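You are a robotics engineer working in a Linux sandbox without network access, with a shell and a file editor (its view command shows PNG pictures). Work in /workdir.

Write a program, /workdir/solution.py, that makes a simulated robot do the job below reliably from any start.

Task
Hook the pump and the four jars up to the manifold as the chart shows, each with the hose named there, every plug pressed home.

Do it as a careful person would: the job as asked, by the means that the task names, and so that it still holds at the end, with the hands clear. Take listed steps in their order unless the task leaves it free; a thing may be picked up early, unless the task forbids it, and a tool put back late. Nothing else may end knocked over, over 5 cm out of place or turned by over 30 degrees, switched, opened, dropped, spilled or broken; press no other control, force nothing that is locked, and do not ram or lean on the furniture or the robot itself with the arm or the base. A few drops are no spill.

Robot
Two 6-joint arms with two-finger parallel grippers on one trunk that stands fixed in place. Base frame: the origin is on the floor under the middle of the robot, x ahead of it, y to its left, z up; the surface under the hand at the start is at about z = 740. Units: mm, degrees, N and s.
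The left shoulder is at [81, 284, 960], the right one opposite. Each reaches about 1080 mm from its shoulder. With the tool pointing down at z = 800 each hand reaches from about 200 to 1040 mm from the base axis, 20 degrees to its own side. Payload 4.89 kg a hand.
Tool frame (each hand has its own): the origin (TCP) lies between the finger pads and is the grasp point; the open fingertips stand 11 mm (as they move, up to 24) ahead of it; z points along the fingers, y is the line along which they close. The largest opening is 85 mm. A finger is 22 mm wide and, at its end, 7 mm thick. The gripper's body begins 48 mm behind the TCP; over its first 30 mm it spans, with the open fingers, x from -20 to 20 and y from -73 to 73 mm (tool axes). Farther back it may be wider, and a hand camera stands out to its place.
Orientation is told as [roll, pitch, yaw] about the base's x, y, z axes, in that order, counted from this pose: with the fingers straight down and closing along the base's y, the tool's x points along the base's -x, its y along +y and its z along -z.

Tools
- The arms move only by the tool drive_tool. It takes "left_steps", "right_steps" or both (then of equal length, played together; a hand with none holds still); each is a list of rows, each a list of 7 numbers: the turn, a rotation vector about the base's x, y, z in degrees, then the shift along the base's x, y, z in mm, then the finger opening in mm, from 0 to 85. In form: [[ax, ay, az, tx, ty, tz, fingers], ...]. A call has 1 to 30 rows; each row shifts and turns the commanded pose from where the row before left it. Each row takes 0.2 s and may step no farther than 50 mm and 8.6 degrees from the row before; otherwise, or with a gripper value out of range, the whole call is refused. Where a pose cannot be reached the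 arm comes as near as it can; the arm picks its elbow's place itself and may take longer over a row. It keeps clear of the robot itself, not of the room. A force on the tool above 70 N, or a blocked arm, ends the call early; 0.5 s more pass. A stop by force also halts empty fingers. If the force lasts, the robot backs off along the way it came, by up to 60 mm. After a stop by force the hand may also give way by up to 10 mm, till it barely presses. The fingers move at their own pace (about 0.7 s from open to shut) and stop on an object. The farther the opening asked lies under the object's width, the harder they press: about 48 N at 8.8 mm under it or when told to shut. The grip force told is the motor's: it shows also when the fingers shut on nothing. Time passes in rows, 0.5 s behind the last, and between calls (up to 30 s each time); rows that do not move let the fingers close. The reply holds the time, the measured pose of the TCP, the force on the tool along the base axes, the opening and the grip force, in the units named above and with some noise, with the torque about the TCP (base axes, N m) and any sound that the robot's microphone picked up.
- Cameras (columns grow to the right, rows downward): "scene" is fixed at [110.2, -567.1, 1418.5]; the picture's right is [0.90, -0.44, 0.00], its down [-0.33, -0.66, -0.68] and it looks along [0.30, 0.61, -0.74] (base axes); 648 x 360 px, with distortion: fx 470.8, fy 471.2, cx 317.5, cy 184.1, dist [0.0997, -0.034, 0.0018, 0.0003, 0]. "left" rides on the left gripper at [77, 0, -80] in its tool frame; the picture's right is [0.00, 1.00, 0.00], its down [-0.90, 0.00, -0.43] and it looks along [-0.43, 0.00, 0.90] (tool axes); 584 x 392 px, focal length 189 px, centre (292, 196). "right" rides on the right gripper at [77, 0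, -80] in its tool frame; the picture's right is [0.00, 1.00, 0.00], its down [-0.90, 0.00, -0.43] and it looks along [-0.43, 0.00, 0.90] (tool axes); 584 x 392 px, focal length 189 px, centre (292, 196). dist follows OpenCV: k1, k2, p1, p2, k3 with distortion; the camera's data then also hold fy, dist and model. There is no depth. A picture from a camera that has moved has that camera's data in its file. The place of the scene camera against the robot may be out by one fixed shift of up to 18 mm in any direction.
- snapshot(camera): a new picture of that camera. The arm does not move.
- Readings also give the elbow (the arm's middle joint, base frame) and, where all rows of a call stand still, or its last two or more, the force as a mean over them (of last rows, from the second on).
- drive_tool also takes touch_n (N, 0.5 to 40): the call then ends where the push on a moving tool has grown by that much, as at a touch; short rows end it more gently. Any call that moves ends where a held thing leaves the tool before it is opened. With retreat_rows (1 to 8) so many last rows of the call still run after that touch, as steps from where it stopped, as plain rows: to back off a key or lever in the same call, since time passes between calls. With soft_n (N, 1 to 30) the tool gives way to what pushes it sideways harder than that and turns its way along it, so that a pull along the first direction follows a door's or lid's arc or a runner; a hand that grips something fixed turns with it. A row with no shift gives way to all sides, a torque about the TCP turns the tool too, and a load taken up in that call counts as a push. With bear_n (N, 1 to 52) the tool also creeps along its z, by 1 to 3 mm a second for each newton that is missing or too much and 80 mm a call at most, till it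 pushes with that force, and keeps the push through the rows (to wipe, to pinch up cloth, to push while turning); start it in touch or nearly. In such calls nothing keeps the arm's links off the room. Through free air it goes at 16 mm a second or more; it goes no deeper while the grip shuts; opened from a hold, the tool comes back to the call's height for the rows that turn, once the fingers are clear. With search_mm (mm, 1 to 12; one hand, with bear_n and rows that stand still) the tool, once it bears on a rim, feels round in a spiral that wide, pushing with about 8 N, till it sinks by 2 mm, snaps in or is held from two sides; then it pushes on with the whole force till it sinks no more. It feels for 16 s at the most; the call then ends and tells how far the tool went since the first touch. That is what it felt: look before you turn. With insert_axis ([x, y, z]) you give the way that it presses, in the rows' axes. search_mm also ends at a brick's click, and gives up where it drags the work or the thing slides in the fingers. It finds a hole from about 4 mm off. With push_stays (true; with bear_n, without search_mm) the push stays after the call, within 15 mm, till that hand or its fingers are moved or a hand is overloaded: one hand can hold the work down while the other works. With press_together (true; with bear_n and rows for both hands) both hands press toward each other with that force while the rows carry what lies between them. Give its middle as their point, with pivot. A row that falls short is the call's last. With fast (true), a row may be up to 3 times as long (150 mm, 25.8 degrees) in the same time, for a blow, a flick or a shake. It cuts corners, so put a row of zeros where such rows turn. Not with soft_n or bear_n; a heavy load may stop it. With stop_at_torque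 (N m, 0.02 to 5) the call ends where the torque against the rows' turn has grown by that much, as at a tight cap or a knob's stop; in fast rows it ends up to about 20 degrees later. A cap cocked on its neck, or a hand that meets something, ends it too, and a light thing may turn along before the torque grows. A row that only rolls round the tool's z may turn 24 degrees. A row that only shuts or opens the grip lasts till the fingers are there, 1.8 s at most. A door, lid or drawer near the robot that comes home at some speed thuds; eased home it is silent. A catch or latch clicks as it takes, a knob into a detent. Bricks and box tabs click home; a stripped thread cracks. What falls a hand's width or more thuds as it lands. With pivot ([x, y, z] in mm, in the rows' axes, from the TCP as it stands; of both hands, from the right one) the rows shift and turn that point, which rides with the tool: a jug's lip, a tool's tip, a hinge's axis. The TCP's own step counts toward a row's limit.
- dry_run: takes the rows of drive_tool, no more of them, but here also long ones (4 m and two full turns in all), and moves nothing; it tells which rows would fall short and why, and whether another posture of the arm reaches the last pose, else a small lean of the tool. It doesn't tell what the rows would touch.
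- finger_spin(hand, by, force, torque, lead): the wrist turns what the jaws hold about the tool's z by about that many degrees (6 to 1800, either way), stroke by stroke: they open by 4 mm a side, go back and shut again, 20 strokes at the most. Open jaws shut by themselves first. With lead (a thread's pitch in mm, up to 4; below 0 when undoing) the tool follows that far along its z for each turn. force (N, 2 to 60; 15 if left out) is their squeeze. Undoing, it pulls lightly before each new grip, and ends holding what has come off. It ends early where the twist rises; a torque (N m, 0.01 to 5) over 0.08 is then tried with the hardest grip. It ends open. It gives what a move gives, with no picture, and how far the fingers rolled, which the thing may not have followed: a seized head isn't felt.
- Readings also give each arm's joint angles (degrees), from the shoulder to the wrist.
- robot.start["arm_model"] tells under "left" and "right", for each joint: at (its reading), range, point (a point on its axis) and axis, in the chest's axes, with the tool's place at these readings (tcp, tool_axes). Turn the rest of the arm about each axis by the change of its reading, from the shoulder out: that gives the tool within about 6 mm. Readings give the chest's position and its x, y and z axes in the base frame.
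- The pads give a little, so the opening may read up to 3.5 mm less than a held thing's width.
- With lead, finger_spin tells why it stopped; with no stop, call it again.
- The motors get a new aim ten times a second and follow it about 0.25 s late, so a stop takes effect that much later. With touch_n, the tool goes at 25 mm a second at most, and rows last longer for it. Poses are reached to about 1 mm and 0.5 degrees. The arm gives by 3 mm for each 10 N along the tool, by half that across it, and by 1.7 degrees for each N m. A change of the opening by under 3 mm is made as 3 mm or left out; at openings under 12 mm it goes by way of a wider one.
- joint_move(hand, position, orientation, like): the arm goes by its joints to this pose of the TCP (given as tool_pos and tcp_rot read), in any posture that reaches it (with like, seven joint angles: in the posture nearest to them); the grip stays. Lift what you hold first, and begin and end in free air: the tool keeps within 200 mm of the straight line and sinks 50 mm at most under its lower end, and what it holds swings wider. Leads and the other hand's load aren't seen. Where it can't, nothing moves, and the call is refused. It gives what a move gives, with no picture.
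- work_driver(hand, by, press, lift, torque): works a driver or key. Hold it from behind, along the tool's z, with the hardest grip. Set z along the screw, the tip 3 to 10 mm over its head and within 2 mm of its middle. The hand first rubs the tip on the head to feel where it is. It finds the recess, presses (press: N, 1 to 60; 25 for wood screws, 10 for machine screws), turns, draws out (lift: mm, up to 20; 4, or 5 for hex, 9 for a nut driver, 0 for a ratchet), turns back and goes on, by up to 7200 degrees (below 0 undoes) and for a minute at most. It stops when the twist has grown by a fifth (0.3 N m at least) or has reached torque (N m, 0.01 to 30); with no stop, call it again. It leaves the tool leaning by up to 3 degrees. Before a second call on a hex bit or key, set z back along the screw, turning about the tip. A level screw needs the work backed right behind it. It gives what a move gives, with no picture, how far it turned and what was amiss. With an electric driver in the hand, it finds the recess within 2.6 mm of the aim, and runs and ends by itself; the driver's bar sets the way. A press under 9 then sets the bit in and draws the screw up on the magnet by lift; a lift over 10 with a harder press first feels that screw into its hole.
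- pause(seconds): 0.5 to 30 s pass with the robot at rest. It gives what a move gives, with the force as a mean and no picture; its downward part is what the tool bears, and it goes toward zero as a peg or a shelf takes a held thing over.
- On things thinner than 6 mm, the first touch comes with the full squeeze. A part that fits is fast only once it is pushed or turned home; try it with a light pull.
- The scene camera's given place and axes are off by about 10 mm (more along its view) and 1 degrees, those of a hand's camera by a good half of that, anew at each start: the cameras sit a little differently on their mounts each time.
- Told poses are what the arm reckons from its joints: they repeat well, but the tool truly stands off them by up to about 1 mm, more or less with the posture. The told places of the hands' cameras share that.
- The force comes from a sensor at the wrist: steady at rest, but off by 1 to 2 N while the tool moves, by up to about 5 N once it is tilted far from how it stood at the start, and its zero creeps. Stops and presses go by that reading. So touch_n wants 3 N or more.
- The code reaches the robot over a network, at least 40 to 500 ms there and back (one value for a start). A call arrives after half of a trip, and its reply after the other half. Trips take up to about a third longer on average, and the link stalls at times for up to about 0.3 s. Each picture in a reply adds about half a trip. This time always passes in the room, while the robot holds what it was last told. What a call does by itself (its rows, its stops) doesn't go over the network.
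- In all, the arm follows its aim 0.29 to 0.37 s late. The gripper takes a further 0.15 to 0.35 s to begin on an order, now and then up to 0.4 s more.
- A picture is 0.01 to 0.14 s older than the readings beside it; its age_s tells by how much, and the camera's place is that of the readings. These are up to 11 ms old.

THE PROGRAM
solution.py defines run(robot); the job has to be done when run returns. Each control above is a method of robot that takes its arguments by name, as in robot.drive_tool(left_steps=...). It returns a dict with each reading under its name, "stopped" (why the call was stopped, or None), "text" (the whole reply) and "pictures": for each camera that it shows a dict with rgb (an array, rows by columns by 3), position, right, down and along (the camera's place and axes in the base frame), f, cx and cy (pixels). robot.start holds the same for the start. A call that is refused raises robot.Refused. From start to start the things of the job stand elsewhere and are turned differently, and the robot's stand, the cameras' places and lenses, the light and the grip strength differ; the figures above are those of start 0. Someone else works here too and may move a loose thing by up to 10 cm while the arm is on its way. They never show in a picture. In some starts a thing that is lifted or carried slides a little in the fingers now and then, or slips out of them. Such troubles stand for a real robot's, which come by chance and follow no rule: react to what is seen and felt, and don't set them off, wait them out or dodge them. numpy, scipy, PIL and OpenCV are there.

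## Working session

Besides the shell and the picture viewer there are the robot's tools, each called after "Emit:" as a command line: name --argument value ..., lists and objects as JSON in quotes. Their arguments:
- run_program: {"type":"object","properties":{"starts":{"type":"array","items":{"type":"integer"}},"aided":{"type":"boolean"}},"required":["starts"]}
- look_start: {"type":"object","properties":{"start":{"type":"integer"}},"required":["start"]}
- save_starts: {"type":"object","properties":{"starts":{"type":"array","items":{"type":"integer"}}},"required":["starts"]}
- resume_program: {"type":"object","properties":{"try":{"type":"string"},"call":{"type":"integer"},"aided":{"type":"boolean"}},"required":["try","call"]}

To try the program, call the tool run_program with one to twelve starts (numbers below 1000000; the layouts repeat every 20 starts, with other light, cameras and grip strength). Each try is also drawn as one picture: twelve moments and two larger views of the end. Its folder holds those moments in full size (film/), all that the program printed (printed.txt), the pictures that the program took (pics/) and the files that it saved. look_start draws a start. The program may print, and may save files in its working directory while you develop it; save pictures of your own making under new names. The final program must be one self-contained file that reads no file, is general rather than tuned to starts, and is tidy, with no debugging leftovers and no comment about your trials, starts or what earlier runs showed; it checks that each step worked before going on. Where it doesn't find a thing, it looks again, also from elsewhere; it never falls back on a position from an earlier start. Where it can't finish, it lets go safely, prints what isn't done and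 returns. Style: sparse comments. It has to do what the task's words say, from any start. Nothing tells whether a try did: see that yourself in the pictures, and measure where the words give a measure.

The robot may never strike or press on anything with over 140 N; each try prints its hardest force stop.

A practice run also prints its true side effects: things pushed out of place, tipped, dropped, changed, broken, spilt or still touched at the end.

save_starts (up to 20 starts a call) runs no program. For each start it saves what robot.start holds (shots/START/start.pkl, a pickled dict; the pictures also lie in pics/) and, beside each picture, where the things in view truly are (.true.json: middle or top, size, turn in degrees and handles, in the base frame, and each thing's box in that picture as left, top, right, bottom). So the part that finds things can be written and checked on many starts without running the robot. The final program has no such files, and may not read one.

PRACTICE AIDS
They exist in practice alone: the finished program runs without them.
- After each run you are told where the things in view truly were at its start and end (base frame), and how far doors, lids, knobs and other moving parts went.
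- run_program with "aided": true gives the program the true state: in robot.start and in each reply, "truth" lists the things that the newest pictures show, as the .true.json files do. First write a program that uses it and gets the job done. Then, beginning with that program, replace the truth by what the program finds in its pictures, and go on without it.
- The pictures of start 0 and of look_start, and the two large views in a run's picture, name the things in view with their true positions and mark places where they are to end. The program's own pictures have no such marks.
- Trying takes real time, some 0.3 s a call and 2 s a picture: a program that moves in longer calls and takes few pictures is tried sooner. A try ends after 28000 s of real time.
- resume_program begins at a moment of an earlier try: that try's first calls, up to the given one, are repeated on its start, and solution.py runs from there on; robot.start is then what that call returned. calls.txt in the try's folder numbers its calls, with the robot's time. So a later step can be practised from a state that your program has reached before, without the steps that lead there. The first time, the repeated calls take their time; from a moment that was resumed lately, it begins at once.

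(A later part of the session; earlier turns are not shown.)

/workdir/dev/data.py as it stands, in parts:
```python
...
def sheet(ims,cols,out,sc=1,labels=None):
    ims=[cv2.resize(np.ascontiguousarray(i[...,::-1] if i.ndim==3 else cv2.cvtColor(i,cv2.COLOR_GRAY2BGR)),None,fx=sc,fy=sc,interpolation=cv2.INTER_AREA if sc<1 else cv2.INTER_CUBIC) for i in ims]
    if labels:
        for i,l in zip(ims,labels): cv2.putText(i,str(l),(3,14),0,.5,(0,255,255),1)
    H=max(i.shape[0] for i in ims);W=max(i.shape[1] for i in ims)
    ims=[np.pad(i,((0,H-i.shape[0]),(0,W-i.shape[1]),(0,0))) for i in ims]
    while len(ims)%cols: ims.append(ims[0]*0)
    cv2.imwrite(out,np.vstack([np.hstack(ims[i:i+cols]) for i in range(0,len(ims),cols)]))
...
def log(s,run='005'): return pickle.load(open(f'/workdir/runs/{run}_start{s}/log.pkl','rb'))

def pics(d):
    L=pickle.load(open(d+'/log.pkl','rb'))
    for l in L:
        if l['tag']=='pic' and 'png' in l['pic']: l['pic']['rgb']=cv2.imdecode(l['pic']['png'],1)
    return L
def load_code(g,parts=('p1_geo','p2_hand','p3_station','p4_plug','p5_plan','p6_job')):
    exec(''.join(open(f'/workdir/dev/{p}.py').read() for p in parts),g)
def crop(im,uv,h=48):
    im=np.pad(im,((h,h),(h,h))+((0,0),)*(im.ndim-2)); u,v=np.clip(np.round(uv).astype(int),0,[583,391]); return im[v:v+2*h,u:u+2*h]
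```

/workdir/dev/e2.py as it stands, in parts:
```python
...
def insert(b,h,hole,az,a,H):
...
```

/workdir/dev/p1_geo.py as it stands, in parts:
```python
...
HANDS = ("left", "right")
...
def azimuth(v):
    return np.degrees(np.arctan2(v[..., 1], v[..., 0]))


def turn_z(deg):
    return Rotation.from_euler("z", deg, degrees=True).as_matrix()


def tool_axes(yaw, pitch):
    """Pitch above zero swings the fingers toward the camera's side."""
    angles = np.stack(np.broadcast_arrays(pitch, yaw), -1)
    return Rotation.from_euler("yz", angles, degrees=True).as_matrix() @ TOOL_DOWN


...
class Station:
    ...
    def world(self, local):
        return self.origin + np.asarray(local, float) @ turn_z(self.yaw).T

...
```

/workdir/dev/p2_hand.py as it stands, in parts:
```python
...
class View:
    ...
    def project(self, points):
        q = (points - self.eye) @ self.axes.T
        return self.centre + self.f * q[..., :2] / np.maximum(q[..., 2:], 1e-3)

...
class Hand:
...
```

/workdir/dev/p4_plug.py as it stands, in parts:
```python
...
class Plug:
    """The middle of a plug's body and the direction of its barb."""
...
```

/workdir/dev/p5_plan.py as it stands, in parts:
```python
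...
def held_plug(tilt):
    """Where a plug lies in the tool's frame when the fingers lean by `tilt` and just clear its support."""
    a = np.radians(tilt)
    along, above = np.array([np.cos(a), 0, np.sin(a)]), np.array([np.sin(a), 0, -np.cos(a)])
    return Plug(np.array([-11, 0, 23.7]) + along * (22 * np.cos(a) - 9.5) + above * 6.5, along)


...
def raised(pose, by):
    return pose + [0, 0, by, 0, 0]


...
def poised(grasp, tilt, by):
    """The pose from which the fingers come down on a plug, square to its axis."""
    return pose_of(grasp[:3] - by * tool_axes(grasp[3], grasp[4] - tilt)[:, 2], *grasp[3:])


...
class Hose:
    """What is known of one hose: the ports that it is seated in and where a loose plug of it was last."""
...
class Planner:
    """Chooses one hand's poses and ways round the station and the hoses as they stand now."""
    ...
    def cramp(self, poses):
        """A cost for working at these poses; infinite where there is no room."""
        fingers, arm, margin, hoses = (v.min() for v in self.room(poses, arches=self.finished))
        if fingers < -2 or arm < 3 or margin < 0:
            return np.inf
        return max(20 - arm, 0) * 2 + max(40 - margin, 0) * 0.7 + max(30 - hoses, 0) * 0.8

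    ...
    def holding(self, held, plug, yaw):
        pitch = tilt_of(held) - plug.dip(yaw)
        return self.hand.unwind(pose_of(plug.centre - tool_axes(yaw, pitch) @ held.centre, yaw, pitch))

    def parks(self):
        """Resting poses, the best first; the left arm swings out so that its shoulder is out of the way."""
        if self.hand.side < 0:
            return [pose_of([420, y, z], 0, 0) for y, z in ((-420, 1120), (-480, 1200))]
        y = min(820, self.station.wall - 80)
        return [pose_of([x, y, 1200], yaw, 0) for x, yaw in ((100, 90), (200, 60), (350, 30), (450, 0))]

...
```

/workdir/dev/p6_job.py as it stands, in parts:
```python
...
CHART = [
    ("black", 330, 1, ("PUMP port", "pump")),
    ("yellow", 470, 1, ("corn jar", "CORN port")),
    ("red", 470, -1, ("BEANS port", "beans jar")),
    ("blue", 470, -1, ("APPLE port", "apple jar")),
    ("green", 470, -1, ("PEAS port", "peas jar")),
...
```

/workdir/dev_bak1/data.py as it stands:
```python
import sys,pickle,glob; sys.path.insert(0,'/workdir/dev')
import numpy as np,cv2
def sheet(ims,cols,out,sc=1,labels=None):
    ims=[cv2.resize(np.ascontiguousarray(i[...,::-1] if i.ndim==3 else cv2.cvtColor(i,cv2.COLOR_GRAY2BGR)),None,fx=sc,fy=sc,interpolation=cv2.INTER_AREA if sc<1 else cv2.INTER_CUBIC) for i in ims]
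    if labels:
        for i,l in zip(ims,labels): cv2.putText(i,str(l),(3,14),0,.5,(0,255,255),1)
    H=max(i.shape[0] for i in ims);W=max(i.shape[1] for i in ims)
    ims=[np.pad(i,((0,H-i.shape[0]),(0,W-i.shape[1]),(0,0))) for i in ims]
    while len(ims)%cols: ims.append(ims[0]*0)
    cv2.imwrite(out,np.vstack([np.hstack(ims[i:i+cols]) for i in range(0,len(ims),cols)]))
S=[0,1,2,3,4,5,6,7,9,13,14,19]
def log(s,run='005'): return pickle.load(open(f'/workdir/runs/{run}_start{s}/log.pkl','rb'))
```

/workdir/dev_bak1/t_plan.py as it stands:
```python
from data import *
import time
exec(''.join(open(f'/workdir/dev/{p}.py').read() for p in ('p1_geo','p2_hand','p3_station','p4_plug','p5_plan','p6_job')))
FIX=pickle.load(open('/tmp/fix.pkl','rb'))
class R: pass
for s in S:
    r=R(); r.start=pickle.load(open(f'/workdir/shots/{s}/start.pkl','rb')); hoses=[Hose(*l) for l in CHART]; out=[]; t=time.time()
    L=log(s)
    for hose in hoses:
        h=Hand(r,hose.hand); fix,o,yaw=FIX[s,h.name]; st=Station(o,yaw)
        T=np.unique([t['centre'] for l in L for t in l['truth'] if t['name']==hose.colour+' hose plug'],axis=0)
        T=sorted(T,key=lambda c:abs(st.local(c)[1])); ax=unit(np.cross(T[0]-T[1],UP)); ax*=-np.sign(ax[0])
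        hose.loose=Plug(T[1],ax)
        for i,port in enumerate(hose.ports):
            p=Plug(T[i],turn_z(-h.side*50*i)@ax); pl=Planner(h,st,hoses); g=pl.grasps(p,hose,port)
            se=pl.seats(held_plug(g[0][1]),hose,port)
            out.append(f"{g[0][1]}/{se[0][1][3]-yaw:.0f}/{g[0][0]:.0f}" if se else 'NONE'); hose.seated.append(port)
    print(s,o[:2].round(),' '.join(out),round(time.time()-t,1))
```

Emit:
run_program --starts '[40,41,44,47,49,54]' --aided true

```text
start 40: the program ran to its end; ended at 1433 s after 1039 calls; force stops 0; side effects: none; picture: runs/015_start40/film.png
truly, at the start (base frame, mm): black hose middle [397.0, 460.0, 753.0]; black hose plug middle [292.0, 473.0, 756.0], turned 40.0 degrees; black hose plug middle [294.0, 435.0, 756.0], turned -34.0 degrees; yellow hose middle [426.0, 538.0, 752.0]; yellow hose plug middle [287.0, 548.0, 756.0], turned 17.0 degrees; yellow hose plug middle [290.0, 510.0, 756.0], turned -10.0 degrees; red hose middle [425.0, -212.0, 752.0]; red hose plug middle [291.0, -173.0, 756.0], turned 1.0 degrees; red hose plug middle [286.0, -210.0, 756.0], turned -18.0 degrees; blue hose middle [413.0, -290.0, 752.0]; blue hose plug middle [280.0, -250.0, 756.0], turned 2.0 degrees; blue hose plug middle [274.0, -288.0, 756.0], turned -22.0 degrees; green hose middle [437.0, -134.0, 752.0]; green hose plug middle [303.0, -96.0, 756.0], turned 5.0 degrees; green hose plug middle [297.0, -133.0, 756.0], turned -19.0 degrees; corn jar with adapter middle [489.0, 321.0, 825.0], turned -86.0 degrees
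truly, at the end (base frame, mm): black hose middle [378.0, 295.0, 869.0]; black hose plug middle [372.0, 213.0, 792.0], turned -151.0 degrees; yellow hose middle [401.0, 210.0, 920.0]; yellow hose plug middle [384.0, 57.0, 792.0], turned 126.0 degrees; yellow hose plug middle [489.0, 321.0, 904.0], turned -144.0 degrees; red hose middle [394.0, 231.0, 957.0]; red hose plug middle [376.0, 161.0, 792.0], turned -175.0 degrees; red hose plug middle [496.0, 225.0, 904.0], turned -66.0 degrees; blue hose middle [519.0, 70.0, 853.0]; blue hose plug middle [388.0, 5.0, 792.0], turned -177.0 degrees; blue hose plug middle [576.0, 231.0, 750.0], turned -30.0 degrees; green hose middle [447.0, 136.0, 950.0]; green hose plug middle [380.0, 109.0, 792.0], turned -174.0 degrees; green hose plug middle [511.0, 33.0, 904.0], turned -16.0 degrees; corn jar with adapter middle [489.0, 321.0, 825.0], turned -86.0 degrees; beans jar with adapter middle [497.0, 225.0, 825.0], turned -86.0 degrees
CRASH RuntimeError('too many troubles')
troubles ['c110 t154 p27 TROUBLE text=injected drop', 'c185 t236 p51 TROUBLE text=no loose black plug is to be seen', 'c257 t314 p75 TROUBLE text=no loose black plug is to be seen', 'c320 t380 p96 TROUBLE text=no loose black plug is to be seen', 'c522 t678 p130 TROUBLE text=injected drop', 'c547 t726 p134 TROUBLE text=injected drop', 'c567 t767 p139 TROUBLE text=there is no room to take the blu', 'c586 t798 p144 TROUBLE text=there is no room to take the blu', 'c772 t1061 p186 TROUBLE text=no loose black plug is to be se', 'c853 t1166 p213 TROUBLE text=no loose black plug is to be se', 'c945 t1290 p243 TROUBLE text=no loose black plug is to be se', 'c1019 t1391 p267 TROUBLE text=no loose black plug is to be s']

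start 41: the program ran to its end; ended at 1161 s after 750 calls; force stops 0; side effects: none; picture: runs/015_start41/film.png
truly, at the start (base frame, mm): black hose middle [463.0, 495.0, 753.0]; black hose plug middle [358.0, 509.0, 756.0], turned 40.0 degrees; black hose plug middle [360.0, 471.0, 756.0], turned -35.0 degrees; yellow hose middle [493.0, 573.0, 752.0]; yellow hose plug middle [354.0, 585.0, 756.0], turned 16.0 degrees; yellow hose plug middle [356.0, 547.0, 756.0], turned -11.0 degrees; red hose middle [481.0, -139.0, 752.0]; red hose plug middle [342.0, -121.0, 756.0], turned 10.0 degrees; red hose plug middle [343.0, -159.0, 756.0], turned -9.0 degrees; blue hose middle [481.0, -218.0, 752.0]; blue hose plug middle [343.0, -199.0, 756.0], turned 11.0 degrees; blue hose plug middle [343.0, -237.0, 756.0], turned -13.0 degrees; green hose middle [480.0, -60.0, 752.0]; green hose plug middle [342.0, -43.0, 756.0], turned 14.0 degrees; green hose plug middle [342.0, -81.0, 756.0], turned -10.0 degrees; peas jar with adapter middle [558.0, 81.0, 825.0], turned -85.0 degrees
truly, at the end (base frame, mm): black hose middle [433.0, 296.0, 908.0]; black hose plug middle [419.0, 353.0, 820.0], turned 125.0 degrees; black hose plug middle [417.0, 258.0, 792.0], turned -146.0 degrees; yellow hose middle [442.0, 269.0, 907.0]; yellow hose plug middle [431.0, 103.0, 793.0], turned 126.0 degrees; red hose middle [476.0, 290.0, 946.0]; red hose plug middle [421.0, 206.0, 792.0], turned -175.0 degrees; blue hose middle [532.0, 155.0, 875.0]; blue hose plug middle [435.0, 51.0, 792.0], turned -175.0 degrees; blue hose plug middle [549.0, 176.0, 904.0], turned 5.0 degrees; green hose middle [467.0, 157.0, 941.0]; green hose plug middle [558.0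, 81.0, 905.0], turned -76.0 degrees; green hose plug middle [426.0, 154.0, 792.0], turned -115.0 degrees
All ten plugs have snapped home.
troubles ['c162 t223 p33 TROUBLE text=injected drop', 'c359 t516 p61 TROUBLE text=injected drop', 'c449 t648 p77 TROUBLE text=injected drop', 'c540 t780 p101 TROUBLE text=there is no room to take the gre', 'c562 t820 p107 TROUBLE text=there is no room to take the gre', 'c584 t860 p113 TROUBLE text=there is no room to take the gre', 'c606 t900 p119 TROUBLE text=there is no room to take the gre', 'c628 t940 p125 TROUBLE text=there is no room to take the gre', 'c650 t980 p131 TROUBLE text=there is no room to take the gre', 'c672 t1019 p137 TROUBLE text=there is no room to take the gr', 'c694 t1058 p143 TROUBLE text=there is no room to take the gr']

start 44: the program ran to its end; ended at 694 s after 561 calls; force stops 0; side effects: none; picture: runs/015_start44/film.png
truly, at the start (base frame, mm): black hose middle [399.0, 452.0, 753.0]; black hose plug middle [294.0, 460.0, 756.0], turned 43.0 degrees; black hose plug middle [298.0, 422.0, 756.0], turned -31.0 degrees; yellow hose middle [424.0, 531.0, 752.0]; yellow hose plug middle [285.0, 535.0, 756.0], turned 20.0 degrees; yellow hose plug middle [289.0, 497.0, 756.0], turned -7.0 degrees; red hose middle [416.0, -176.0, 752.0]; red hose plug middle [278.0, -156.0, 756.0], turned 9.0 degrees; red hose plug middle [278.0, -194.0, 756.0], turned -10.0 degrees; blue hose middle [415.0, -255.0, 752.0]; blue hose plug middle [277.0, -234.0, 756.0], turned 10.0 degrees; blue hose plug middle [277.0, -272.0, 756.0], turned -14.0 degrees; green hose middle [417.0, -97.0, 752.0]; green hose plug middle [279.0, -78.0, 756.0], turned 13.0 degrees; green hose plug middle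 [279.0, -116.0, 756.0], turned -11.0 degrees; peas jar with adapter middle [504.0, 31.0, 825.0], turned -90.0 degrees
truly, at the end (base frame, mm): black hose middle [399.0, 256.0, 907.0]; black hose plug middle [390.0, 315.0, 820.0], turned 120.0 degrees; black hose plug middle [379.0, 220.0, 792.0], turned -151.0 degrees; yellow hose middle [405.0, 230.0, 906.0]; yellow hose plug middle [379.0, 64.0, 792.0], turned 126.0 degrees; yellow hose plug middle [504.0, 319.0, 904.0], turned -112.0 degrees; red hose middle [440.0, 246.0, 946.0]; red hose plug middle [379.0, 168.0, 792.0], turned 180.0 degrees; red hose plug middle [504.0, 223.0, 904.0], turned -73.0 degrees; blue hose middle [411.0, 135.0, 909.0]; blue hose plug middle [379.0, 12.0, 792.0], turned 179.0 degrees; blue hose plug middle [505.0, 127.0, 904.0], turned 0.0 degrees; green hose middle [457.0, 93.0, 910.0]; green hose plug middle [504.0, 31.0, 904.0], turned 171.0 degrees; green hose plug middle [379.0, 116.0, 792.0], turned 1.0 degrees; long hose board middle [392.0, -176.0, 744.0], turned -91.0 degrees
All ten plugs have snapped home.
troubles ['c224 t298 p43 TROUBLE text=injected drop', 'c394 t531 p71 TROUBLE text=injected drop', 'c418 t560 p75 TROUBLE text=injected drop', 'c487 t583 p79 TROUBLE text=the green plug must be taken anot']

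start 47: the program ran to its end; ended at 1125 s after 803 calls; force stops 0; side effects: none; picture: runs/015_start47/film.png
truly, at the start (base frame, mm): black hose middle [445.0, 387.0, 753.0]; black hose plug middle [340.0, 403.0, 756.0], turned 39.0 degrees; black hose plug middle [341.0, 365.0, 756.0], turned -36.0 degrees; yellow hose middle [476.0, 464.0, 752.0]; yellow hose plug middle [338.0, 479.0, 756.0], turned 15.0 degrees; yellow hose plug middle [339.0, 441.0, 756.0], turned -12.0 degrees; red hose middle [475.0, -232.0, 752.0]; red hose plug middle [337.0, -207.0, 756.0], turned 7.0 degrees; red hose plug middle [336.0, -245.0, 756.0], turned -13.0 degrees; blue hose middle [471.0, -312.0, 752.0]; blue hose plug middle [334.0, -285.0, 756.0], turned 8.0 degrees; blue hose plug middle [332.0, -323.0, 756.0], turned -16.0 degrees; green hose middle [478.0, -153.0, 752.0]; green hose plug middle [341.0, -129.0, 756.0], turned 11.0 degrees; green hose plug middle [339.0, -167.0, 756.0], turned -13.0 degrees; corn jar with adapter middle [554.0, 269.0, 825.0], turned -90.0 degrees
truly, at the end (base frame, mm): black hose middle [449.0, 202.0, 906.0]; black hose plug middle [429.0, 170.0, 792.0], turned -172.0 degrees; yellow hose middle [460.0, 162.0, 885.0]; yellow hose plug middle [429.0, 14.0, 792.0], turned 121.0 degrees; yellow hose plug middle [553.0, 269.0, 904.0], turned -107.0 degrees; red hose middle [498.0, 81.0, 873.0]; red hose plug middle [412.0, 157.0, 796.0], turned -141.0 degrees; red hose plug middle [429.0, 118.0, 792.0], turned -110.0 degrees; blue hose middle [531.0, 18.0, 896.0]; blue hose plug middle [429.0, -38.0, 792.0], turned 179.0 degrees; blue hose plug middle [554.0, 77.0, 904.0], turned 1.0 degrees;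 green hose middle [548.0, 37.0, 919.0]; green hose plug middle [429.0, 66.0, 792.0], turned 179.0 degrees; green hose plug middle [554.0, -19.0, 904.0], turned -21.0 degrees; jar vacuum station middle [492.0, 125.0, 776.0], turned -90.0 degrees; beans jar with adapter middle [554.0, 173.0, 825.0], turned -90.0 degrees
CRASH RuntimeError('too many troubles')
troubles ['c121 t162 p27 TROUBLE text=injected drop', 'c190 t245 p46 TROUBLE text=injected drop', 'c215 t283 p53 TROUBLE text=the black plug has moved', 'c393 t536 p80 TROUBLE text=the red plug fell out of the BEAN', 'c477 t642 p98 TROUBLE text=there is no room to take the red ', 'c490 t662 p101 TROUBLE text=there is no room to take the red', 'c513 t704 p107 TROUBLE text=there is no room to take the red', 'c535 t744 p113 TROUBLE text=there is no room to take the red', 'c720 t1003 p143 TROUBLE text=there is no room to take the re', 'c743 t1037 p149 TROUBLE text=there is no room to take the re', 'c765 t1069 p155 TROUBLE text=there is no room to take the re', 'c778 t1087 p158 TROUBLE text=there is no room to take the re']

start 49: the program ran to its end; ended at 1136 s after 818 calls; force stops 0; side effects: none; picture: runs/015_start49/film.png
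truly, at the start (base frame, mm): black hose middle [402.0, 595.0, 753.0]; black hose plug middle [297.0, 609.0, 756.0], turned 40.0 degrees; black hose plug middle [299.0, 571.0, 756.0], turned -35.0 degrees; yellow hose middle [432.0, 673.0, 752.0]; yellow hose plug middle [293.0, 685.0, 756.0], turned 16.0 degrees; yellow hose plug middle [295.0, 647.0, 756.0], turned -11.0 degrees; red hose middle [436.0, -34.0, 752.0]; red hose plug middle [298.0, -11.0, 756.0], turned 8.0 degrees; red hose plug middle [297.0, -49.0, 756.0], turned -11.0 degrees; blue hose middle [434.0, -113.0, 752.0]; blue hose plug middle [296.0, -89.0, 756.0], turned 9.0 degrees; blue hose plug middle [295.0, -127.0, 756.0], turned -15.0 degrees; green hose middle [438.0, 45.0, 752.0]; green hose plug middle [300.0, 67.0, 756.0], turned 12.0 degrees; green hose plug middle [299.0, 29.0, 756.0], turned -12.0 degrees; peas jar with adapter middle [493.0, 179.0, 825.0], turned -90.0 degrees
truly, at the end (base frame, mm): black hose middle [388.0, 406.0, 907.0]; black hose plug middle [377.0, 463.0, 820.0], turned 139.0 degrees; black hose plug middle [367.0, 368.0, 792.0], turned -112.0 degrees; yellow hose middle [378.0, 487.0, 888.0]; yellow hose plug middle [301.0, 342.0, 755.0], turned 177.0 degrees; yellow hose plug middle [491.0, 468.0, 904.0], turned -107.0 degrees; red hose middle [402.0, 225.0, 792.0]; red hose plug middle [310.0, 306.0, 785.0], turned -130.0 degrees; red hose plug middle [367.0, 316.0, 793.0], turned -131.0 degrees; blue hose middle [475.0, 220.0, 897.0]; blue hose plug middle [368.0, 160.0, 792.0], turned 168.0 degrees; blue hose plug middle [492.0, 275.0, 905.0], turned 1.0 degrees; green hose middle [490.0, 250.0, 926.0]; green hose plug middle [367.0, 263.0,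 795.0], turned -158.0 degrees; green hose plug middle [493.0, 179.0, 904.0], turned -20.0 degrees; short hose board middle [410.0, 634.0, 744.0], turned -87.0 degrees
CRASH RuntimeError('too many troubles')
troubles ['c186 t263 p38 TROUBLE text=injected drop', 'c199 t284 p41 TROUBLE text=there is no room to take the yell', 'c212 t302 p44 TROUBLE text=there is no room to take the yell', 'c225 t322 p47 TROUBLE text=there is no room to take the yell', 'c255 t362 p51 TROUBLE text=injected drop', "c278 t393 p56 TROUBLE text=the BEANS port isn't where it was", 'c376 t520 p65 snag at=[-2.0, -2.1, 0.9, 0.1, -0.1]', "c458 t615 p91 TROUBLE text=the red plug isn't in the fingers", 'c471 t632 p94 TROUBLE text=there is no room to take the red ', 'c484 t653 p97 TROUBLE text=there is no room to take the red ', 'c497 t674 p100 TROUBLE text=there is no room to take the red', 'c521 t706 p104 TROUBLE text=injected drop']

start 54: the program ran to its end; ended at 908 s after 610 calls; force stops 0; side effects: none; picture: runs/015_start54/film.png
truly, at the start (base frame, mm): black hose middle [390.0, 500.0, 753.0]; black hose plug middle [285.0, 514.0, 756.0], turned 40.0 degrees; black hose plug middle [287.0, 476.0, 756.0], turned -34.0 degrees; yellow hose middle [419.0, 578.0, 752.0]; yellow hose plug middle [281.0, 590.0, 756.0], turned 17.0 degrees; yellow hose plug middle [283.0, 552.0, 756.0], turned -11.0 degrees; red hose middle [420.0, -142.0, 752.0]; red hose plug middle [281.0, -126.0, 756.0], turned 11.0 degrees; red hose plug middle [282.0, -164.0, 756.0], turned -8.0 degrees; blue hose middle [421.0, -221.0, 752.0]; blue hose plug middle [283.0, -204.0, 756.0], turned 12.0 degrees; blue hose plug middle [284.0, -242.0, 756.0], turned -12.0 degrees; green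 hose middle [417.0, -63.0, 752.0]; green hose plug middle [279.0, -48.0, 756.0], turned 15.0 degrees; green hose plug middle [280.0, -86.0, 756.0], turned -9.0 degrees; peas jar with adapter middle [504.0, 81.0, 825.0], turned -90.0 degrees
truly, at the end (base frame, mm): black hose middle [399.0, 305.0, 907.0]; black hose plug middle [390.0, 365.0, 820.0], turned 121.0 degrees; black hose plug middle [379.0, 270.0, 792.0], turned -142.0 degrees; yellow hose middle [406.0, 266.0, 920.0]; yellow hose plug middle [379.0, 114.0, 792.0], turned 122.0 degrees; yellow hose plug middle [505.0, 368.0, 904.0], turned -107.0 degrees; red hose middle [399.0, 235.0, 963.0]; red hose plug middle [504.0, 273.0, 904.0], turned -146.0 degrees; red hose plug middle [379.0, 218.0, 792.0], turned -170.0 degrees; blue hose middle [493.0, 82.0, 898.0]; blue hose plug middle [379.0, 62.0, 792.0], turned 180.0 degrees; blue hose plug middle [505.0, 177.0, 905.0], turned -6.0 degrees; green hose middle [398.0, 128.0, 947.0]; green hose plug middle [505.0, 81.0, 904.0], turned -77.0 degrees; green hose plug middle [379.0, 166.0, 792.0], turned -151.0 degrees
All ten plugs have snapped home.
troubles ['c240 t344 p44 TROUBLE text=injected drop', 'c392 t560 p75 TROUBLE text=injected drop', 'c460 t668 p85 TROUBLE text=injected drop', "c526 t764 p99 TROUBLE text=the peas jar isn't where it was"]
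```

```bash
cd /workdir; grep -v " travel \| dry " runs/015_start47/notes.txt | sed -n '/colour=red/,/no room/p' | cut -c1-210; echo; grep -v " travel \| dry " runs/015_start49/notes.txt | sed -n '/port=PEAS port turn/,/seated/p' | cut -c1-210;  grep -h "INJECT" runs/015_start*/notes.txt | cut -c1-150
```

```text
c361 t487 p77 found colour=red near=190 plugs=(([-149.3, -332.6, 16.0], -2.5, -0.0, 0.91), ([-151.0, -370.5, 16.0], -2.3, -0.0, 0.89), ([-156.4, -350.8, 50.7], -7.8, -10.3, 0.29))
c364 t493 p77 grasp cost=9.2 tilt=45 yaw=-2.5
c365 t493 p78 pregrasp d=[-0.34, 0.13, 0.0] turn=0.01 dip=-0.0 q=0.88
c366 t496 p78 down miss=[-0.27, 0.01, 0.06, -0.22, 0.2] plug=([336.7, -207.0, 756.1], -0.0)
c373 t510 p78 INJECT colour=red seated=() at=[-98.0, -6.3, 134.9] opening=15.8
c375 t511 p78 seat port=BEANS port turn=-0.0 pitch=-45.0 cost=4.7
c376 t511 p79 hole off=[0.57, -0.25] opening=15.8
c379 t517 p79 touch tap=(0, 0) off=[-0.5, -0.2, 10.4, 0.2, 0.2] f=[-0.1, 0.1, 0.6]
c380 t518 p79 press off=[409.9, 117.8, 12.0] f=[-0.3, -1.7, 9.5] heard=None
c381 t519 p79 press off=[411.2, 117.4, 10.1] f=[2.2, -3.0, 14.0] heard=None
c382 t520 p79 press off=[412.3, 117.7, 8.0] f=[6.0, -2.1, 18.6] heard=None
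c383 t520 p79 press off=[412.4, 117.7, 7.6] f=[4.3, -3.4, 25.4] heard=None
c384 t521 p79 press off=[414.1, 117.9, 5.0] f=[8.2, -3.2, 29.1] heard=None
c389 t529 p79 shoulder off=[-0.1, -0.7, -3.9, -0.1, 0.0] stands=False
c393 t536 p80 seated port=BEANS port stands=False snapped=False pic=False
c393 t536 p80 TROUBLE text=the red plug fell out of the BEANS port
c405 t549 p83 found colour=red near=190 plugs=(([-151.0, -363.2, 16.0], 64.5, -0.0, 0.82))
c408 t556 p83 grasp cost=13.5 tilt=50 yaw=64.5
c409 t556 p84 pregrasp d=[0.05, 0.05, 0.0] turn=0.97 dip=-0.0 q=0.83
c410 t558 p84 down miss=[-0.51, 0.3, -0.57, 0.07, 0.1] plug=([338.9, -243.5, 756.1], -0.0)
c415 t569 p84 seat port=BEANS port turn=10.0 pitch=-40.0 cost=9.5
c416 t569 p85 hole off=[0.7, -0.12] opening=18.4
c419 t575 p85 touch tap=(0, 0) off=[0.1, -0.0, 10.2, -0.1, 0.1] f=[-0.4, -0.8, 0.2]
c420 t576 p85 press off=[412.3, 115.2, 10.5] f=[-0.6, -1.6, 5.0] heard=None
c421 t576 p85 press off=[412.1, 115.2, 7.8] f=[-0.6, -1.9, 9.5] heard=None
c422 t578 p85 press off=[412.0, 115.1, 7.2] f=[-0.9, -2.2, 15.2] heard=None
c423 t578 p85 press off=[412.2, 115.1, 6.2] f=[-1.5, -3.2, 21.7] heard=None
c424 t579 p85 press off=[412.0, 114.8, 5.7] f=[-0.8, -2.9, 29.0] heard=None
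c425 t580 p85 press off=[412.0, 114.4, 5.2] f=[-0.5, -3.4, 33.0] heard=None
c430 t588 p85 shoulder off=[-0.1, -0.3, 6.1, 0.3, 0.2] stands=True
c431 t589 p85 press off=[421.3, 116.6, 8.3] f=[0.5, 0.8, 7.9] heard=None
c432 t590 p85 press off=[421.6, 116.8, 8.1] f=[-0.6, -1.1, 16.1] heard=None
c433 t591 p85 press off=[421.4, 116.6, 3.6] f=[0.8, -0.6, 18.3] heard=snap
c434 t592 p85 press off=[421.9, 116.4, 3.3] f=[2.3, -1.1, 24.8] heard=None
c439 t600 p86 seated port=BEANS port stands=True snapped=True pic=False
c449 t610 p89 found colour=red near=190 plugs=()
c458 t617 p92 found colour=red near=270 plugs=()
c467 t624 p95 found colour=red near=270 plugs=(([-32.2, -19.4, 101.8], 138.2, -33.1, 0.4), ([-59.4, -15.9, 102.9], -176.2, -24.1, 0.39), ([-60.5, -0.9, 52.0], -118.5, -0.0, 0.34))
c476 t639 p98 found colour=red near=125 plugs=(([-76.7, 28.1, 57.5], -49.7, 28.6, 0.47), ([-64.6, -6.8, 60.5], -100.6, 82.8, 0.39), ([-30.6, -28.2, 123.7], 118.2, 8.8, 0.3))
c477 t642 p98 TROUBLE text=there is no room to take the red plug
c489 t659 p101 found colour=red near=190 plugs=(([-76.9, 28.1, 58.4], -49.6, 30.3, 0.71), ([-62.5, -6.5, 53.6], -157.1, 82.1, 0.42), ([-47.1, -12.2, 104.7], -27.3, 18.6, 0.35))
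c490 t662 p101 TROUBLE text=there is no room to take the red plug
c502 t682 p104 found colour=red near=190 plugs=(([-77.0, 27.7, 58.5], -49.8, 31.6, 0.7), ([-64.1, -6.8, 58.0], -150.2, 80.8, 0.44), ([-46.9, -11.8, 103.9], -29.8, 21.4, 0.36))
c512 t701 p107 found colour=red near=125 plugs=(([-76.8, 27.3, 58.6], -49.0, 31.1, 0.6), ([-64.7, -7.3, 61.7], -121.8, 88.6, 0.45), ([-12.8, -43.3, 135.2], -48.9, 52.6, 0.39))
c513 t704 p107 TROUBLE text=there is no room to take the red plug
c525 t723 p110 found colour=red near=190 plugs=(([-77.4, 27.9, 58.6], -47.9, 30.0, 0.7), ([-64.6, -7.4, 59.6], -153.1, 82.6, 0.45), ([-46.7, -11.9, 104.2], -30.5, 22.1, 0.37))
c534 t740 p113 found colour=red near=125 plugs=(([-76.8, 27.5, 58.5], -49.9, 32.4, 0.59), ([-64.7, -7.3, 62.7], -42.8, 88.7, 0.46), ([-12.5, -43.4, 135.0], -47.9, 52.8, 0.41))
c535 t744 p113 TROUBLE text=there is no room to take the red plug
c710 t986 p140 found colour=red near=190 plugs=(([-78.1, 27.2, 59.1], -53.3, 35.1, 0.69), ([-63.0, -6.9, 56.7], -155.3, 78.2, 0.46), ([-45.3, -11.6, 107.6], 173.7, -23.1, 0.29))
c719 t1000 p143 found colour=red near=125 plugs=(([-78.0, 27.4, 58.6], -52.8, 34.9, 0.57), ([-24.7, -22.3, 120.5], -78.4, 31.2, 0.47), ([-64.1, -7.3, 62.0], -21.4, 87.6, 0.43))
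c720 t1003 p143 TROUBLE text=there is no room to take the red plug
c732 t1018 p146 found colour=red near=190 plugs=(([-78.0, 27.6, 58.7], -49.8, 31.5, 0.7), ([-62.3, -6.5, 55.7], -155.7, 78.7, 0.46), ([-44.9, -10.8, 105.4], 174.6, -27.0, 0.31))
c742 t1034 p149 found colour=red near=125 plugs=(([-78.6, 26.9, 59.4], -49.7, 32.1, 0.56), ([-26.5, -22.3, 121.9], -82.8, 34.3, 0.45), ([-64.3, -7.3, 61.5], -23.8, 87.3, 0.44))
c743 t1037 p149 TROUBLE text=there is no room to take the red plug
c755 t1052 p152 found colour=red near=190 plugs=(([-78.2, 27.9, 58.7], -51.0, 33.1, 0.67), ([-62.1, -6.3, 55.1], -156.0, 78.5, 0.47), ([-45.2, -10.8, 105.5], 173.9, -30.9, 0.3))
c764 t1066 p155 found colour=red near=125 plugs=(([-78.8, 26.7, 59.9], -50.4, 33.1, 0.56), ([-24.2, -22.9, 120.7], -78.5, 31.7, 0.46), ([-64.3, -7.4, 61.1], -21.5, 86.9, 0.43))
c765 t1069 p155 TROUBLE text=there is no room to take the red plug
c777 t1084 p158 found colour=red near=190 plugs=(([-78.2, 27.9, 58.7], -49.8, 32.0, 0.7), ([-62.6, -6.6, 56.1], -155.0, 77.8, 0.45), ([-40.8, -16.0, 121.5], -21.0, 3.0, 0.31))
c778 t1087 p158 TROUBLE text=there is no room to take the red plug
c793 t1111 p161 found colour=red near=190 plugs=(([-78.0, 27.6, 59.7], -51.6, 34.7, 0.7), ([-63.8, -5.8, 54.6], -112.0, 86.8, 0.4), ([-39.2, -17.3, 109.3], 132.7, -30.6, 0.37))
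c802 t1122 p164 found colour=red near=125 plugs=(([-77.4, 27.8, 58.2], -51.4, 34.1, 0.65), ([-34.9, -21.1, 129.4], -56.4, 10.4, 0.41), ([-62.8, -5.6, 53.6], -100.1, 84.5, 0.4))
c803 t1125 p164 CRASH text=Traceback (most recent call last):
  File "solution.py", line 1189, in hook_up
    self.pick(hose, port, failures)
    ~~~~~~~~~^^^^^^^^^^^^^^^^^^^^^^
  File "solution.py", line 1003, in pick
    raise Trouble(f"there is no room to take the {hose.colour} plug")

c623 t855 p120 seat port=PEAS port turn=20.0 pitch=-45.0 cost=17.7
c624 t855 p121 hole off=[0.46, -0.22] opening=18.5
c627 t861 p121 touch tap=(0, 0) off=[0.3, -0.5, 11.0, -0.0, 0.2] f=[0.2, -0.6, -0.6]
c628 t862 p121 press off=[350.5, 257.1, 11.0] f=[-0.3, -1.8, 4.7] heard=None
c629 t863 p121 press off=[350.4, 256.9, 9.6] f=[-0.2, -1.9, 10.1] heard=None
c630 t864 p121 press off=[350.2, 256.9, 7.1] f=[-0.3, -1.9, 13.5] heard=None
c631 t865 p121 press off=[349.9, 256.8, 6.6] f=[-0.8, -3.7, 20.3] heard=None
c632 t866 p121 press off=[349.6, 256.7, 5.8] f=[-1.1, -5.7, 28.0] heard=None
c633 t867 p121 press off=[349.4, 256.7, 5.6] f=[-0.8, -5.8, 31.1] heard=None
c638 t874 p121 shoulder off=[-0.3, -0.8, 7.5, 0.3, 0.6] stands=True
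c639 t875 p121 press off=[358.6, 259.7, 9.6] f=[0.0, -1.4, 8.7] heard=None
c640 t876 p121 press off=[358.7, 259.6, 9.3] f=[-0.2, -2.3, 17.0] heard=None
c641 t877 p121 press off=[359.1, 259.3, 8.9] f=[-0.1, -3.1, 24.6] heard=None
c642 t878 p121 press off=[359.3, 259.1, 8.7] f=[0.5, -2.4, 31.7] heard=None
c643 t879 p121 press off=[359.6, 259.2, 8.3] f=[-0.3, -5.1, 38.9] heard=None
c644 t880 p121 press off=[359.7, 258.6, 7.8] f=[-0.1, -5.3, 46.1] heard=None
c645 t881 p121 press off=[359.5, 258.3, 7.4] f=[1.8, -5.7, 55.0] heard=None
c651 t890 p121 shoulder off=[-0.1, 0.0, 6.6, -0.2, 0.1] stands=True
c652 t891 p121 press off=[360.2, 261.0, 8.8] f=[-0.7, -0.9, 7.7] heard=None
c653 t892 p121 press off=[360.3, 260.8, 8.7] f=[-0.5, -1.5, 15.7] heard=None
c654 t893 p121 press off=[360.5, 260.8, 8.5] f=[-0.1, -2.2, 23.4] heard=None
c655 t894 p121 press off=[361.0, 260.4, 8.0] f=[0.5, -2.1, 32.1] heard=None
c656 t895 p121 press off=[361.2, 260.3, 7.7] f=[1.6, -3.7, 39.9] heard=None
c657 t896 p121 press off=[361.3, 259.2, 6.0] f=[1.2, -7.0, 44.6] heard=None
c658 t897 p121 press off=[361.1, 258.9, 5.7] f=[1.2, -7.0, 53.2] heard=None
c659 t898 p121 press off=[361.2, 258.8, 5.5] f=[0.1, -4.8, 58.5] heard=None
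c665 t908 p121 shoulder off=[0.1, -0.2, 5.2, 0.2, -0.2] stands=True
c666 t909 p121 press off=[357.8, 260.0, 7.4] f=[-0.1, -1.8, 8.4] heard=None
c667 t910 p121 press off=[357.8, 259.7, 7.3] f=[0.3, -2.6, 15.8] heard=None
c668 t911 p121 press off=[357.8, 259.6, 7.2] f=[0.0, -3.1, 25.8] heard=None
c669 t912 p121 press off=[357.9, 259.5, 7.0] f=[0.4, -4.8, 33.4] heard=None
c670 t913 p121 press off=[358.3, 259.0, 6.5] f=[1.5, -3.9, 41.2] heard=None
c671 t914 p121 press off=[358.3, 258.8, 6.2] f=[1.4, -4.4, 49.3] heard=None
c672 t915 p121 press off=[358.2, 258.7, 6.0] f=[1.0, -4.7, 57.5] heard=None
c677 t924 p122 seated port=PEAS port stands=True snapped=False pic=False
c110 t154 p27 INJECT colour=black seated=(PUMP port) at=[-81.7, 212.0, 149.6] opening=0.0
c522 t678 p130 INJECT colour=blue seated=(APPLE port) at=[-23.1, -202.0, 190.0] opening=0.0
c547 t726 p134 INJECT colour=blue seated=(APPLE port) at=[70.3, -65.2, 246.5] opening=0.0
c162 t223 p33 INJECT colour=yellow seated=() at=[-27.5, 257.5, 183.7] opening=0.0
c359 t516 p61 INJECT colour=blue seated=() at=[-141.2, -354.6, 90.5] opening=0.0
c449 t648 p77 INJECT colour=green seated=() at=[-142.1, -84.0, 133.8] opening=0.0
c224 t298 p43 INJECT colour=red seated=() at=[-143.4, -194.3, 109.4] opening=0.0
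c394 t531 p71 INJECT colour=green seated=() at=[-144.6, -170.8, 133.3] opening=0.0
c418 t560 p75 INJECT colour=green seated=() at=[-144.8, -122.7, 110.6] opening=0.0
c121 t162 p27 INJECT colour=black seated=(PUMP port) at=[-118.1, 222.4, 128.1] opening=0.0
c190 t245 p46 INJECT colour=black seated=(PUMP port) at=[-78.5, 180.6, 155.1] opening=0.0
c373 t510 p78 INJECT colour=red seated=() at=[-98.0, -6.3, 134.9] opening=15.8
c186 t263 p38 INJECT colour=yellow seated=(corn jar) at=[-132.4, -30.4, 255.2] opening=0.0
c255 t362 p51 INJECT colour=red seated=() at=[-81.3, -93.2, 126.6] opening=0.0
c521 t706 p104 INJECT colour=blue seated=() at=[-107.9, -359.6, 90.8] opening=0.0
c240 t344 p44 INJECT colour=red seated=() at=[-141.7, -110.1, 120.6] opening=0.0
c392 t560 p75 INJECT colour=blue seated=(APPLE port) at=[-98.2, -275.1, 162.8] opening=0.0
c460 t668 p85 INJECT colour=green seated=() at=[-141.8, -178.3, 145.0] opening=0.0
```

```bash
cd /workdir; grep -v " travel \| dry " runs/015_start49/notes.txt | sed -n '/c677 /,/again/p' | cut -c1-160 | grep -v " press " ; grep -v " travel \| dry " runs/015_start49/notes.txt | grep -B1 "shoulder\| again " | grep press | tail -4; python - <<'E'
import sys; sys.path.insert(0,'dev')
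from data import *
g={}; load_code(g)
L=pics('runs/015_start49')
P={l['n']:l for l in L if l['tag']=='pic'}
ims=[]
for n in (121,122,123,124):
    l=P[n]; V=g['View'](l['pic'],l['pose'],l['op'],l['fix'])
    ims.append(crop(V.rgb,V.project(np.array([367,263,792.])),75))
sheet(ims,4,'/workdir/v.png',2.5)
for s in ('112','106'):
  pass
E
for r in runs/01[2-4]_start*9; do echo $r; grep -v " travel \| dry " $r/notes.txt | sed -n '/port=PEAS port turn/,/seated/p' | grep snap | cut -c1-120 | head -1; done
```

```text
c677 t924 p122 seated port=PEAS port stands=True snapped=False pic=False
c684 t936 p122 shoulder off=[-0.4, -0.6, 5.3, 0.0, -0.1] stands=True
c697 t953 p122 shoulder off=[0.6, -0.7, 4.2, 0.3, -0.2] stands=True
c711 t971 p122 shoulder off=[-0.3, -0.7, 5.1, -0.1, 0.1] stands=True
c719 t984 p122 again port=PEAS port snapped=False
c691 t943 p122 press off=[363.6, 261.0, 6.2] f=[-0.6, -6.1, 53.5] heard=None
c705 t962 p122 press off=[366.9, 261.5, 3.9] f=[1.1, -5.8, 59.3] heard=None
c714 t975 p122 press off=[360.9, 260.6, 6.7] f=[-2.9, -6.0, 23.6] heard=None
c757 t1033 p130 press off=[496.3, 158.8, 7.0] f=[1.2, 1.3, 30.6] heard=None
runs/012_start29
c408 t591 p69 press off=[351.2, 263.1, 0.7] f=[-0.7, 0.2, 18.6] heard=snap
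runs/013_start119
c415 t548 p70 press off=[518.7, 115.3, 5.1] f=[-1.9, -1.6, 41.6] heard=snap
```

View /workdir/v.png

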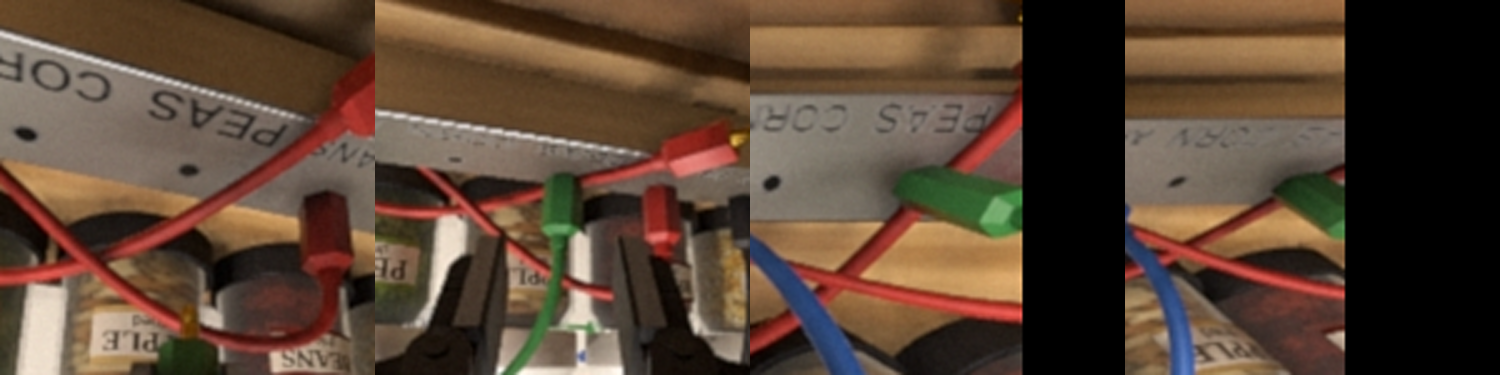

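```bash
cd /workdir; for s in 40 41 49; do echo == $s; grep -B1 "no room" runs/015_start$s/notes.txt | grep found | cut -c1-130 | awk 'NR%3==1'; done; grep -A12 "INJECT colour=black" runs/015_start40/notes.txt | grep found | cut -c1-200; sed -n 1,30p dev/t_plan.py
```

```text
== 40
c566 t764 p139 found colour=blue near=125 plugs=(([137.2, 41.5, 8.0], -109.5, -0.0, 0.42))
== 41
c539 t777 p101 found colour=green near=125 plugs=(([-112.2, -91.8, 29.8], -30.7, 49.5, 0.65), ([-62.6, -58.0, 53.1], -96.5, 88.3, 
c605 t896 p119 found colour=green near=125 plugs=(([-112.4, -91.7, 30.1], -30.4, 49.5, 0.66), ([-65.7, -56.1, 55.2], -43.2, 81.6, 
c671 t1016 p137 found colour=green near=125 plugs=(([-112.3, -91.6, 29.9], -31.4, 49.2, 0.65), ([-62.6, -57.7, 53.5], -168.6, 87.4
== 49
c198 t280 p41 found colour=yellow near=190 plugs=(([-127.5, 24.1, 19.1], 65.8, 46.0, 0.75), ([-103.0, 86.2, 70.2], -106.3, -28.2, 
c470 t629 p94 found colour=red near=190 plugs=(([-113.6, -19.9, 40.3], -38.3, 22.1, 0.74), ([-59.6, -0.5, 52.0], -118.4, -0.0, 0.3
c793 t1090 p137 found colour=yellow near=125 plugs=(([-128.7, 23.8, 21.0], 63.8, 37.4, 0.6), ([-107.0, 65.4, 41.5], 60.6, -3.8, 0.
c122 t170 p30 found colour=black near=190 plugs=()
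c131 t180 p33 found colour=black near=270 plugs=()
from data import *
import time
load_code(globals())
FIX=pickle.load(open('/tmp/fix.pkl','rb'))
class R: pass
for s in S:
    r=R(); r.start=pickle.load(open(f'/workdir/shots/{s}/start.pkl','rb')); hoses=[Hose(*l) for l in CHART]; out=[]; t=time.time()
    L=log(s)
    for hose in hoses:
        h=Hand(r,'left' if hose.side>0 else 'right'); fix,o,yaw=FIX[s,h.name]; st=Station(o,yaw)
        h.other=Hand(r,'left' if h.side<0 else 'right'); h.other.other=h
        po=Planner(h.other,st,[]); pk=po.parks()[0]; h.other.pose=lambda:pk
        T=np.unique([t['centre'] for l in L for t in l['truth'] if t['name']==hose.colour+' hose plug'],axis=0)
        T=sorted(T,key=lambda c:abs(st.local(c)[1])); ax=unit(np.cross(T[0]-T[1],UP)); ax*=-np.sign(ax[0])
        hose.loose=Plug(T[1],ax)
        for i,port in enumerate(hose.ports):
            p=hose.trailing_plug(st,T[1]+[0,0,5]) if i else Plug(T[0],ax)
            if i: hose.loose=p
            pl=Planner(h,st,hoses); g=pl.grasps(p,hose,port)
            se=pl.seats(held_plug(g[0][1]),hose,port)
            out.append(f"{g[0][1]}/{se[0][1][3]-yaw:.0f}/{g[0][0]:.0f}" if se else 'NONE')
            if s in (9,7) and hose.colour in('black','green','yellow'):
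                for near in (190,125):
                    t1=time.time(); V=pl.vantages(p.centre,near); print('  ',hose.colour,i,near,[(round(np.linalg.norm(v[:3]+tool_axes(*v[3:])@CAMERA_IN_TOOL-p.centre)),round(v[3]),round(v[4])) for v in V],round(time.time()-t1,1))
            hose.seated.append(port)
    print(s,o[:2].round(),' '.join(out),round(time.time()-t,1))
```

```bash
cd /workdir/dev; cat > t_room.py <<'E'
from data import *
load_code(globals())
class R: pass
CASES=[(41,'green',[-112.2,-91.8,29.8],-30.7,49.5,dict(black=2,yellow=2,red=2,blue=2,green=0)),
(49,'yellow',[-127.5,24.1,19.1],65.8,46,dict(black=2,yellow=1)),
(49,'red',[-113.6,-19.9,40.3],-38.3,22.1,dict(black=2,yellow=1,red=1)),
(47,'red',[-76.9,28.1,58.4],-49.6,30.3,dict(black=2,yellow=2,red=1)),
(40,'blue',[137.2,41.5,8.0],-109.5,0,dict(black=1,yellow=2,red=2,blue=1))]
for s,col,c,az,dip,state in CASES:
    r=R(); r.start=pickle.load(open(f'/workdir/shots/{s%20}/start.pkl','rb'))
    L=pickle.load(open(f'/workdir/runs/015_start{s}/log.pkl','rb')); cal=[l for l in L if l['tag']=='calibrated'][0]
    st=Station(cal['origin'],cal['yaw'])
    hoses=[Hose(*l) for l in CHART]
    plug=Plug(st.world(c),-tool_axes(az,dip)[:,0]*-1)
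    plug=Plug(st.world(c),[-np.cos(np.radians(az))*np.cos(np.radians(dip)),-np.sin(np.radians(az))*np.cos(np.radians(dip)),-np.sin(np.radians(dip))])
    for h in hoses:
        h.seated=list(h.ports[:state.get(h.colour,0)]); h.loose=plug if h.colour==col else Plug(st.world([-130,h.side*330,16]),[-1,0,0])
    for name in HANDS:
        h=Hand(r,name); h.other=Hand(r,'left' if h.side<0 else 'right'); h.other.other=h
        pk=Planner(h.other,st,[]).parks()[0]; h.other.pose=lambda pk=pk:pk
        pl=Planner(h,st,hoses); out=[]
        for less,sk in ((0,.2),(0,.5),(5,.2),(5,.5),(9,.2),(9,.5)):
            n=0; best=None
            for tilt in range(-30,121,10):
                held=held_plug(np.clip(tilt,0,65)); a=np.radians(tilt)
                if tilt<0 or tilt>65: held=Plug([0,0,14],[np.cos(a),0,np.sin(a)])
                held.centre[2]+=less
                for turn in range(-180,180,10):
                    yaw=azimuth(-plug.axis)+turn
                    if abs(plug.axis@turn_z(yaw)[:,1])<sk and abs(tilt-plug.dip(yaw))<70:
                        g=pl.holding(held,plug,yaw)
                        cst=pl.cramp([g,raised(g,30),raised(g,60),poised(g,tilt,45)])
                        if cst<np.inf:
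                            n+=1
                            if best is None or cst<best[0]: best=(round(cst),tilt,turn)
            out.append(f'{less}/{sk}:{n} {best}')
        print(s,col,name,' | '.join(out))
print([held_plug(t).centre.round(1) for t in (0,25,50,65)])
E
python t_room.py
```

```text
41 green left 0/0.2:0 None | 0/0.5:20 (0, 10, 30) | 5/0.2:0 None | 5/0.5:26 (0, 10, 30) | 9/0.2:1 (27, 10, 10) | 9/0.5:28 (0, 10, 30)
41 green right 0/0.2:0 None | 0/0.5:20 (0, 10, 30) | 5/0.2:0 None | 5/0.5:26 (0, 10, 20) | 9/0.2:2 (0, 0, 10) | 9/0.5:29 (0, 0, 10)
49 yellow left 0/0.2:0 None | 0/0.5:2 (74, 60, -30) | 5/0.2:2 (49, 0, 0) | 5/0.5:8 (37, 30, 40) | 9/0.2:5 (44, 0, 0) | 9/0.5:14 (28, 30, 40)
49 yellow right 0/0.2:6 (38, 20, 0) | 0/0.5:12 (25, 10, -40) | 5/0.2:11 (16, 0, -10) | 5/0.5:24 (16, 0, -10) | 9/0.2:12 (11, 0, -10) | 9/0.5:28 (11, 0, -10)
49 red left 0/0.2:0 None | 0/0.5:2 (19, 30, 30) | 5/0.2:4 (40, 30, 10) | 5/0.5:10 (15, 30, 30) | 9/0.2:6 (35, 30, -10) | 9/0.5:20 (11, 30, 30)
49 red right 0/0.2:0 None | 0/0.5:2 (29, 30, 30) | 5/0.2:1 (67, 30, 10) | 5/0.5:5 (27, 30, 30) | 9/0.2:1 (62, 30, 10) | 9/0.5:10 (19, 60, -30)
47 red left 0/0.2:0 None | 0/0.5:0 None | 5/0.2:0 None | 5/0.5:0 None | 9/0.2:0 None | 9/0.5:0 None
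47 red right 0/0.2:0 None | 0/0.5:0 None | 5/0.2:0 None | 5/0.5:0 None | 9/0.2:0 None | 9/0.5:0 None
40 blue left 0/0.2:0 None | 0/0.5:0 None | 5/0.2:0 None | 5/0.5:0 None | 9/0.2:0 None | 9/0.5:0 None
40 blue right 0/0.2:0 None | 0/0.5:0 None | 5/0.2:0 None | 5/0.5:0 None | 9/0.2:0 None | 9/0.5:0 None
[array([ 1.5,  0. , 17.2]), array([ 1.2,  0. , 22.2]), array([-3. ,  0. , 23.1]), array([-5.2,  0. , 20.8])]
```

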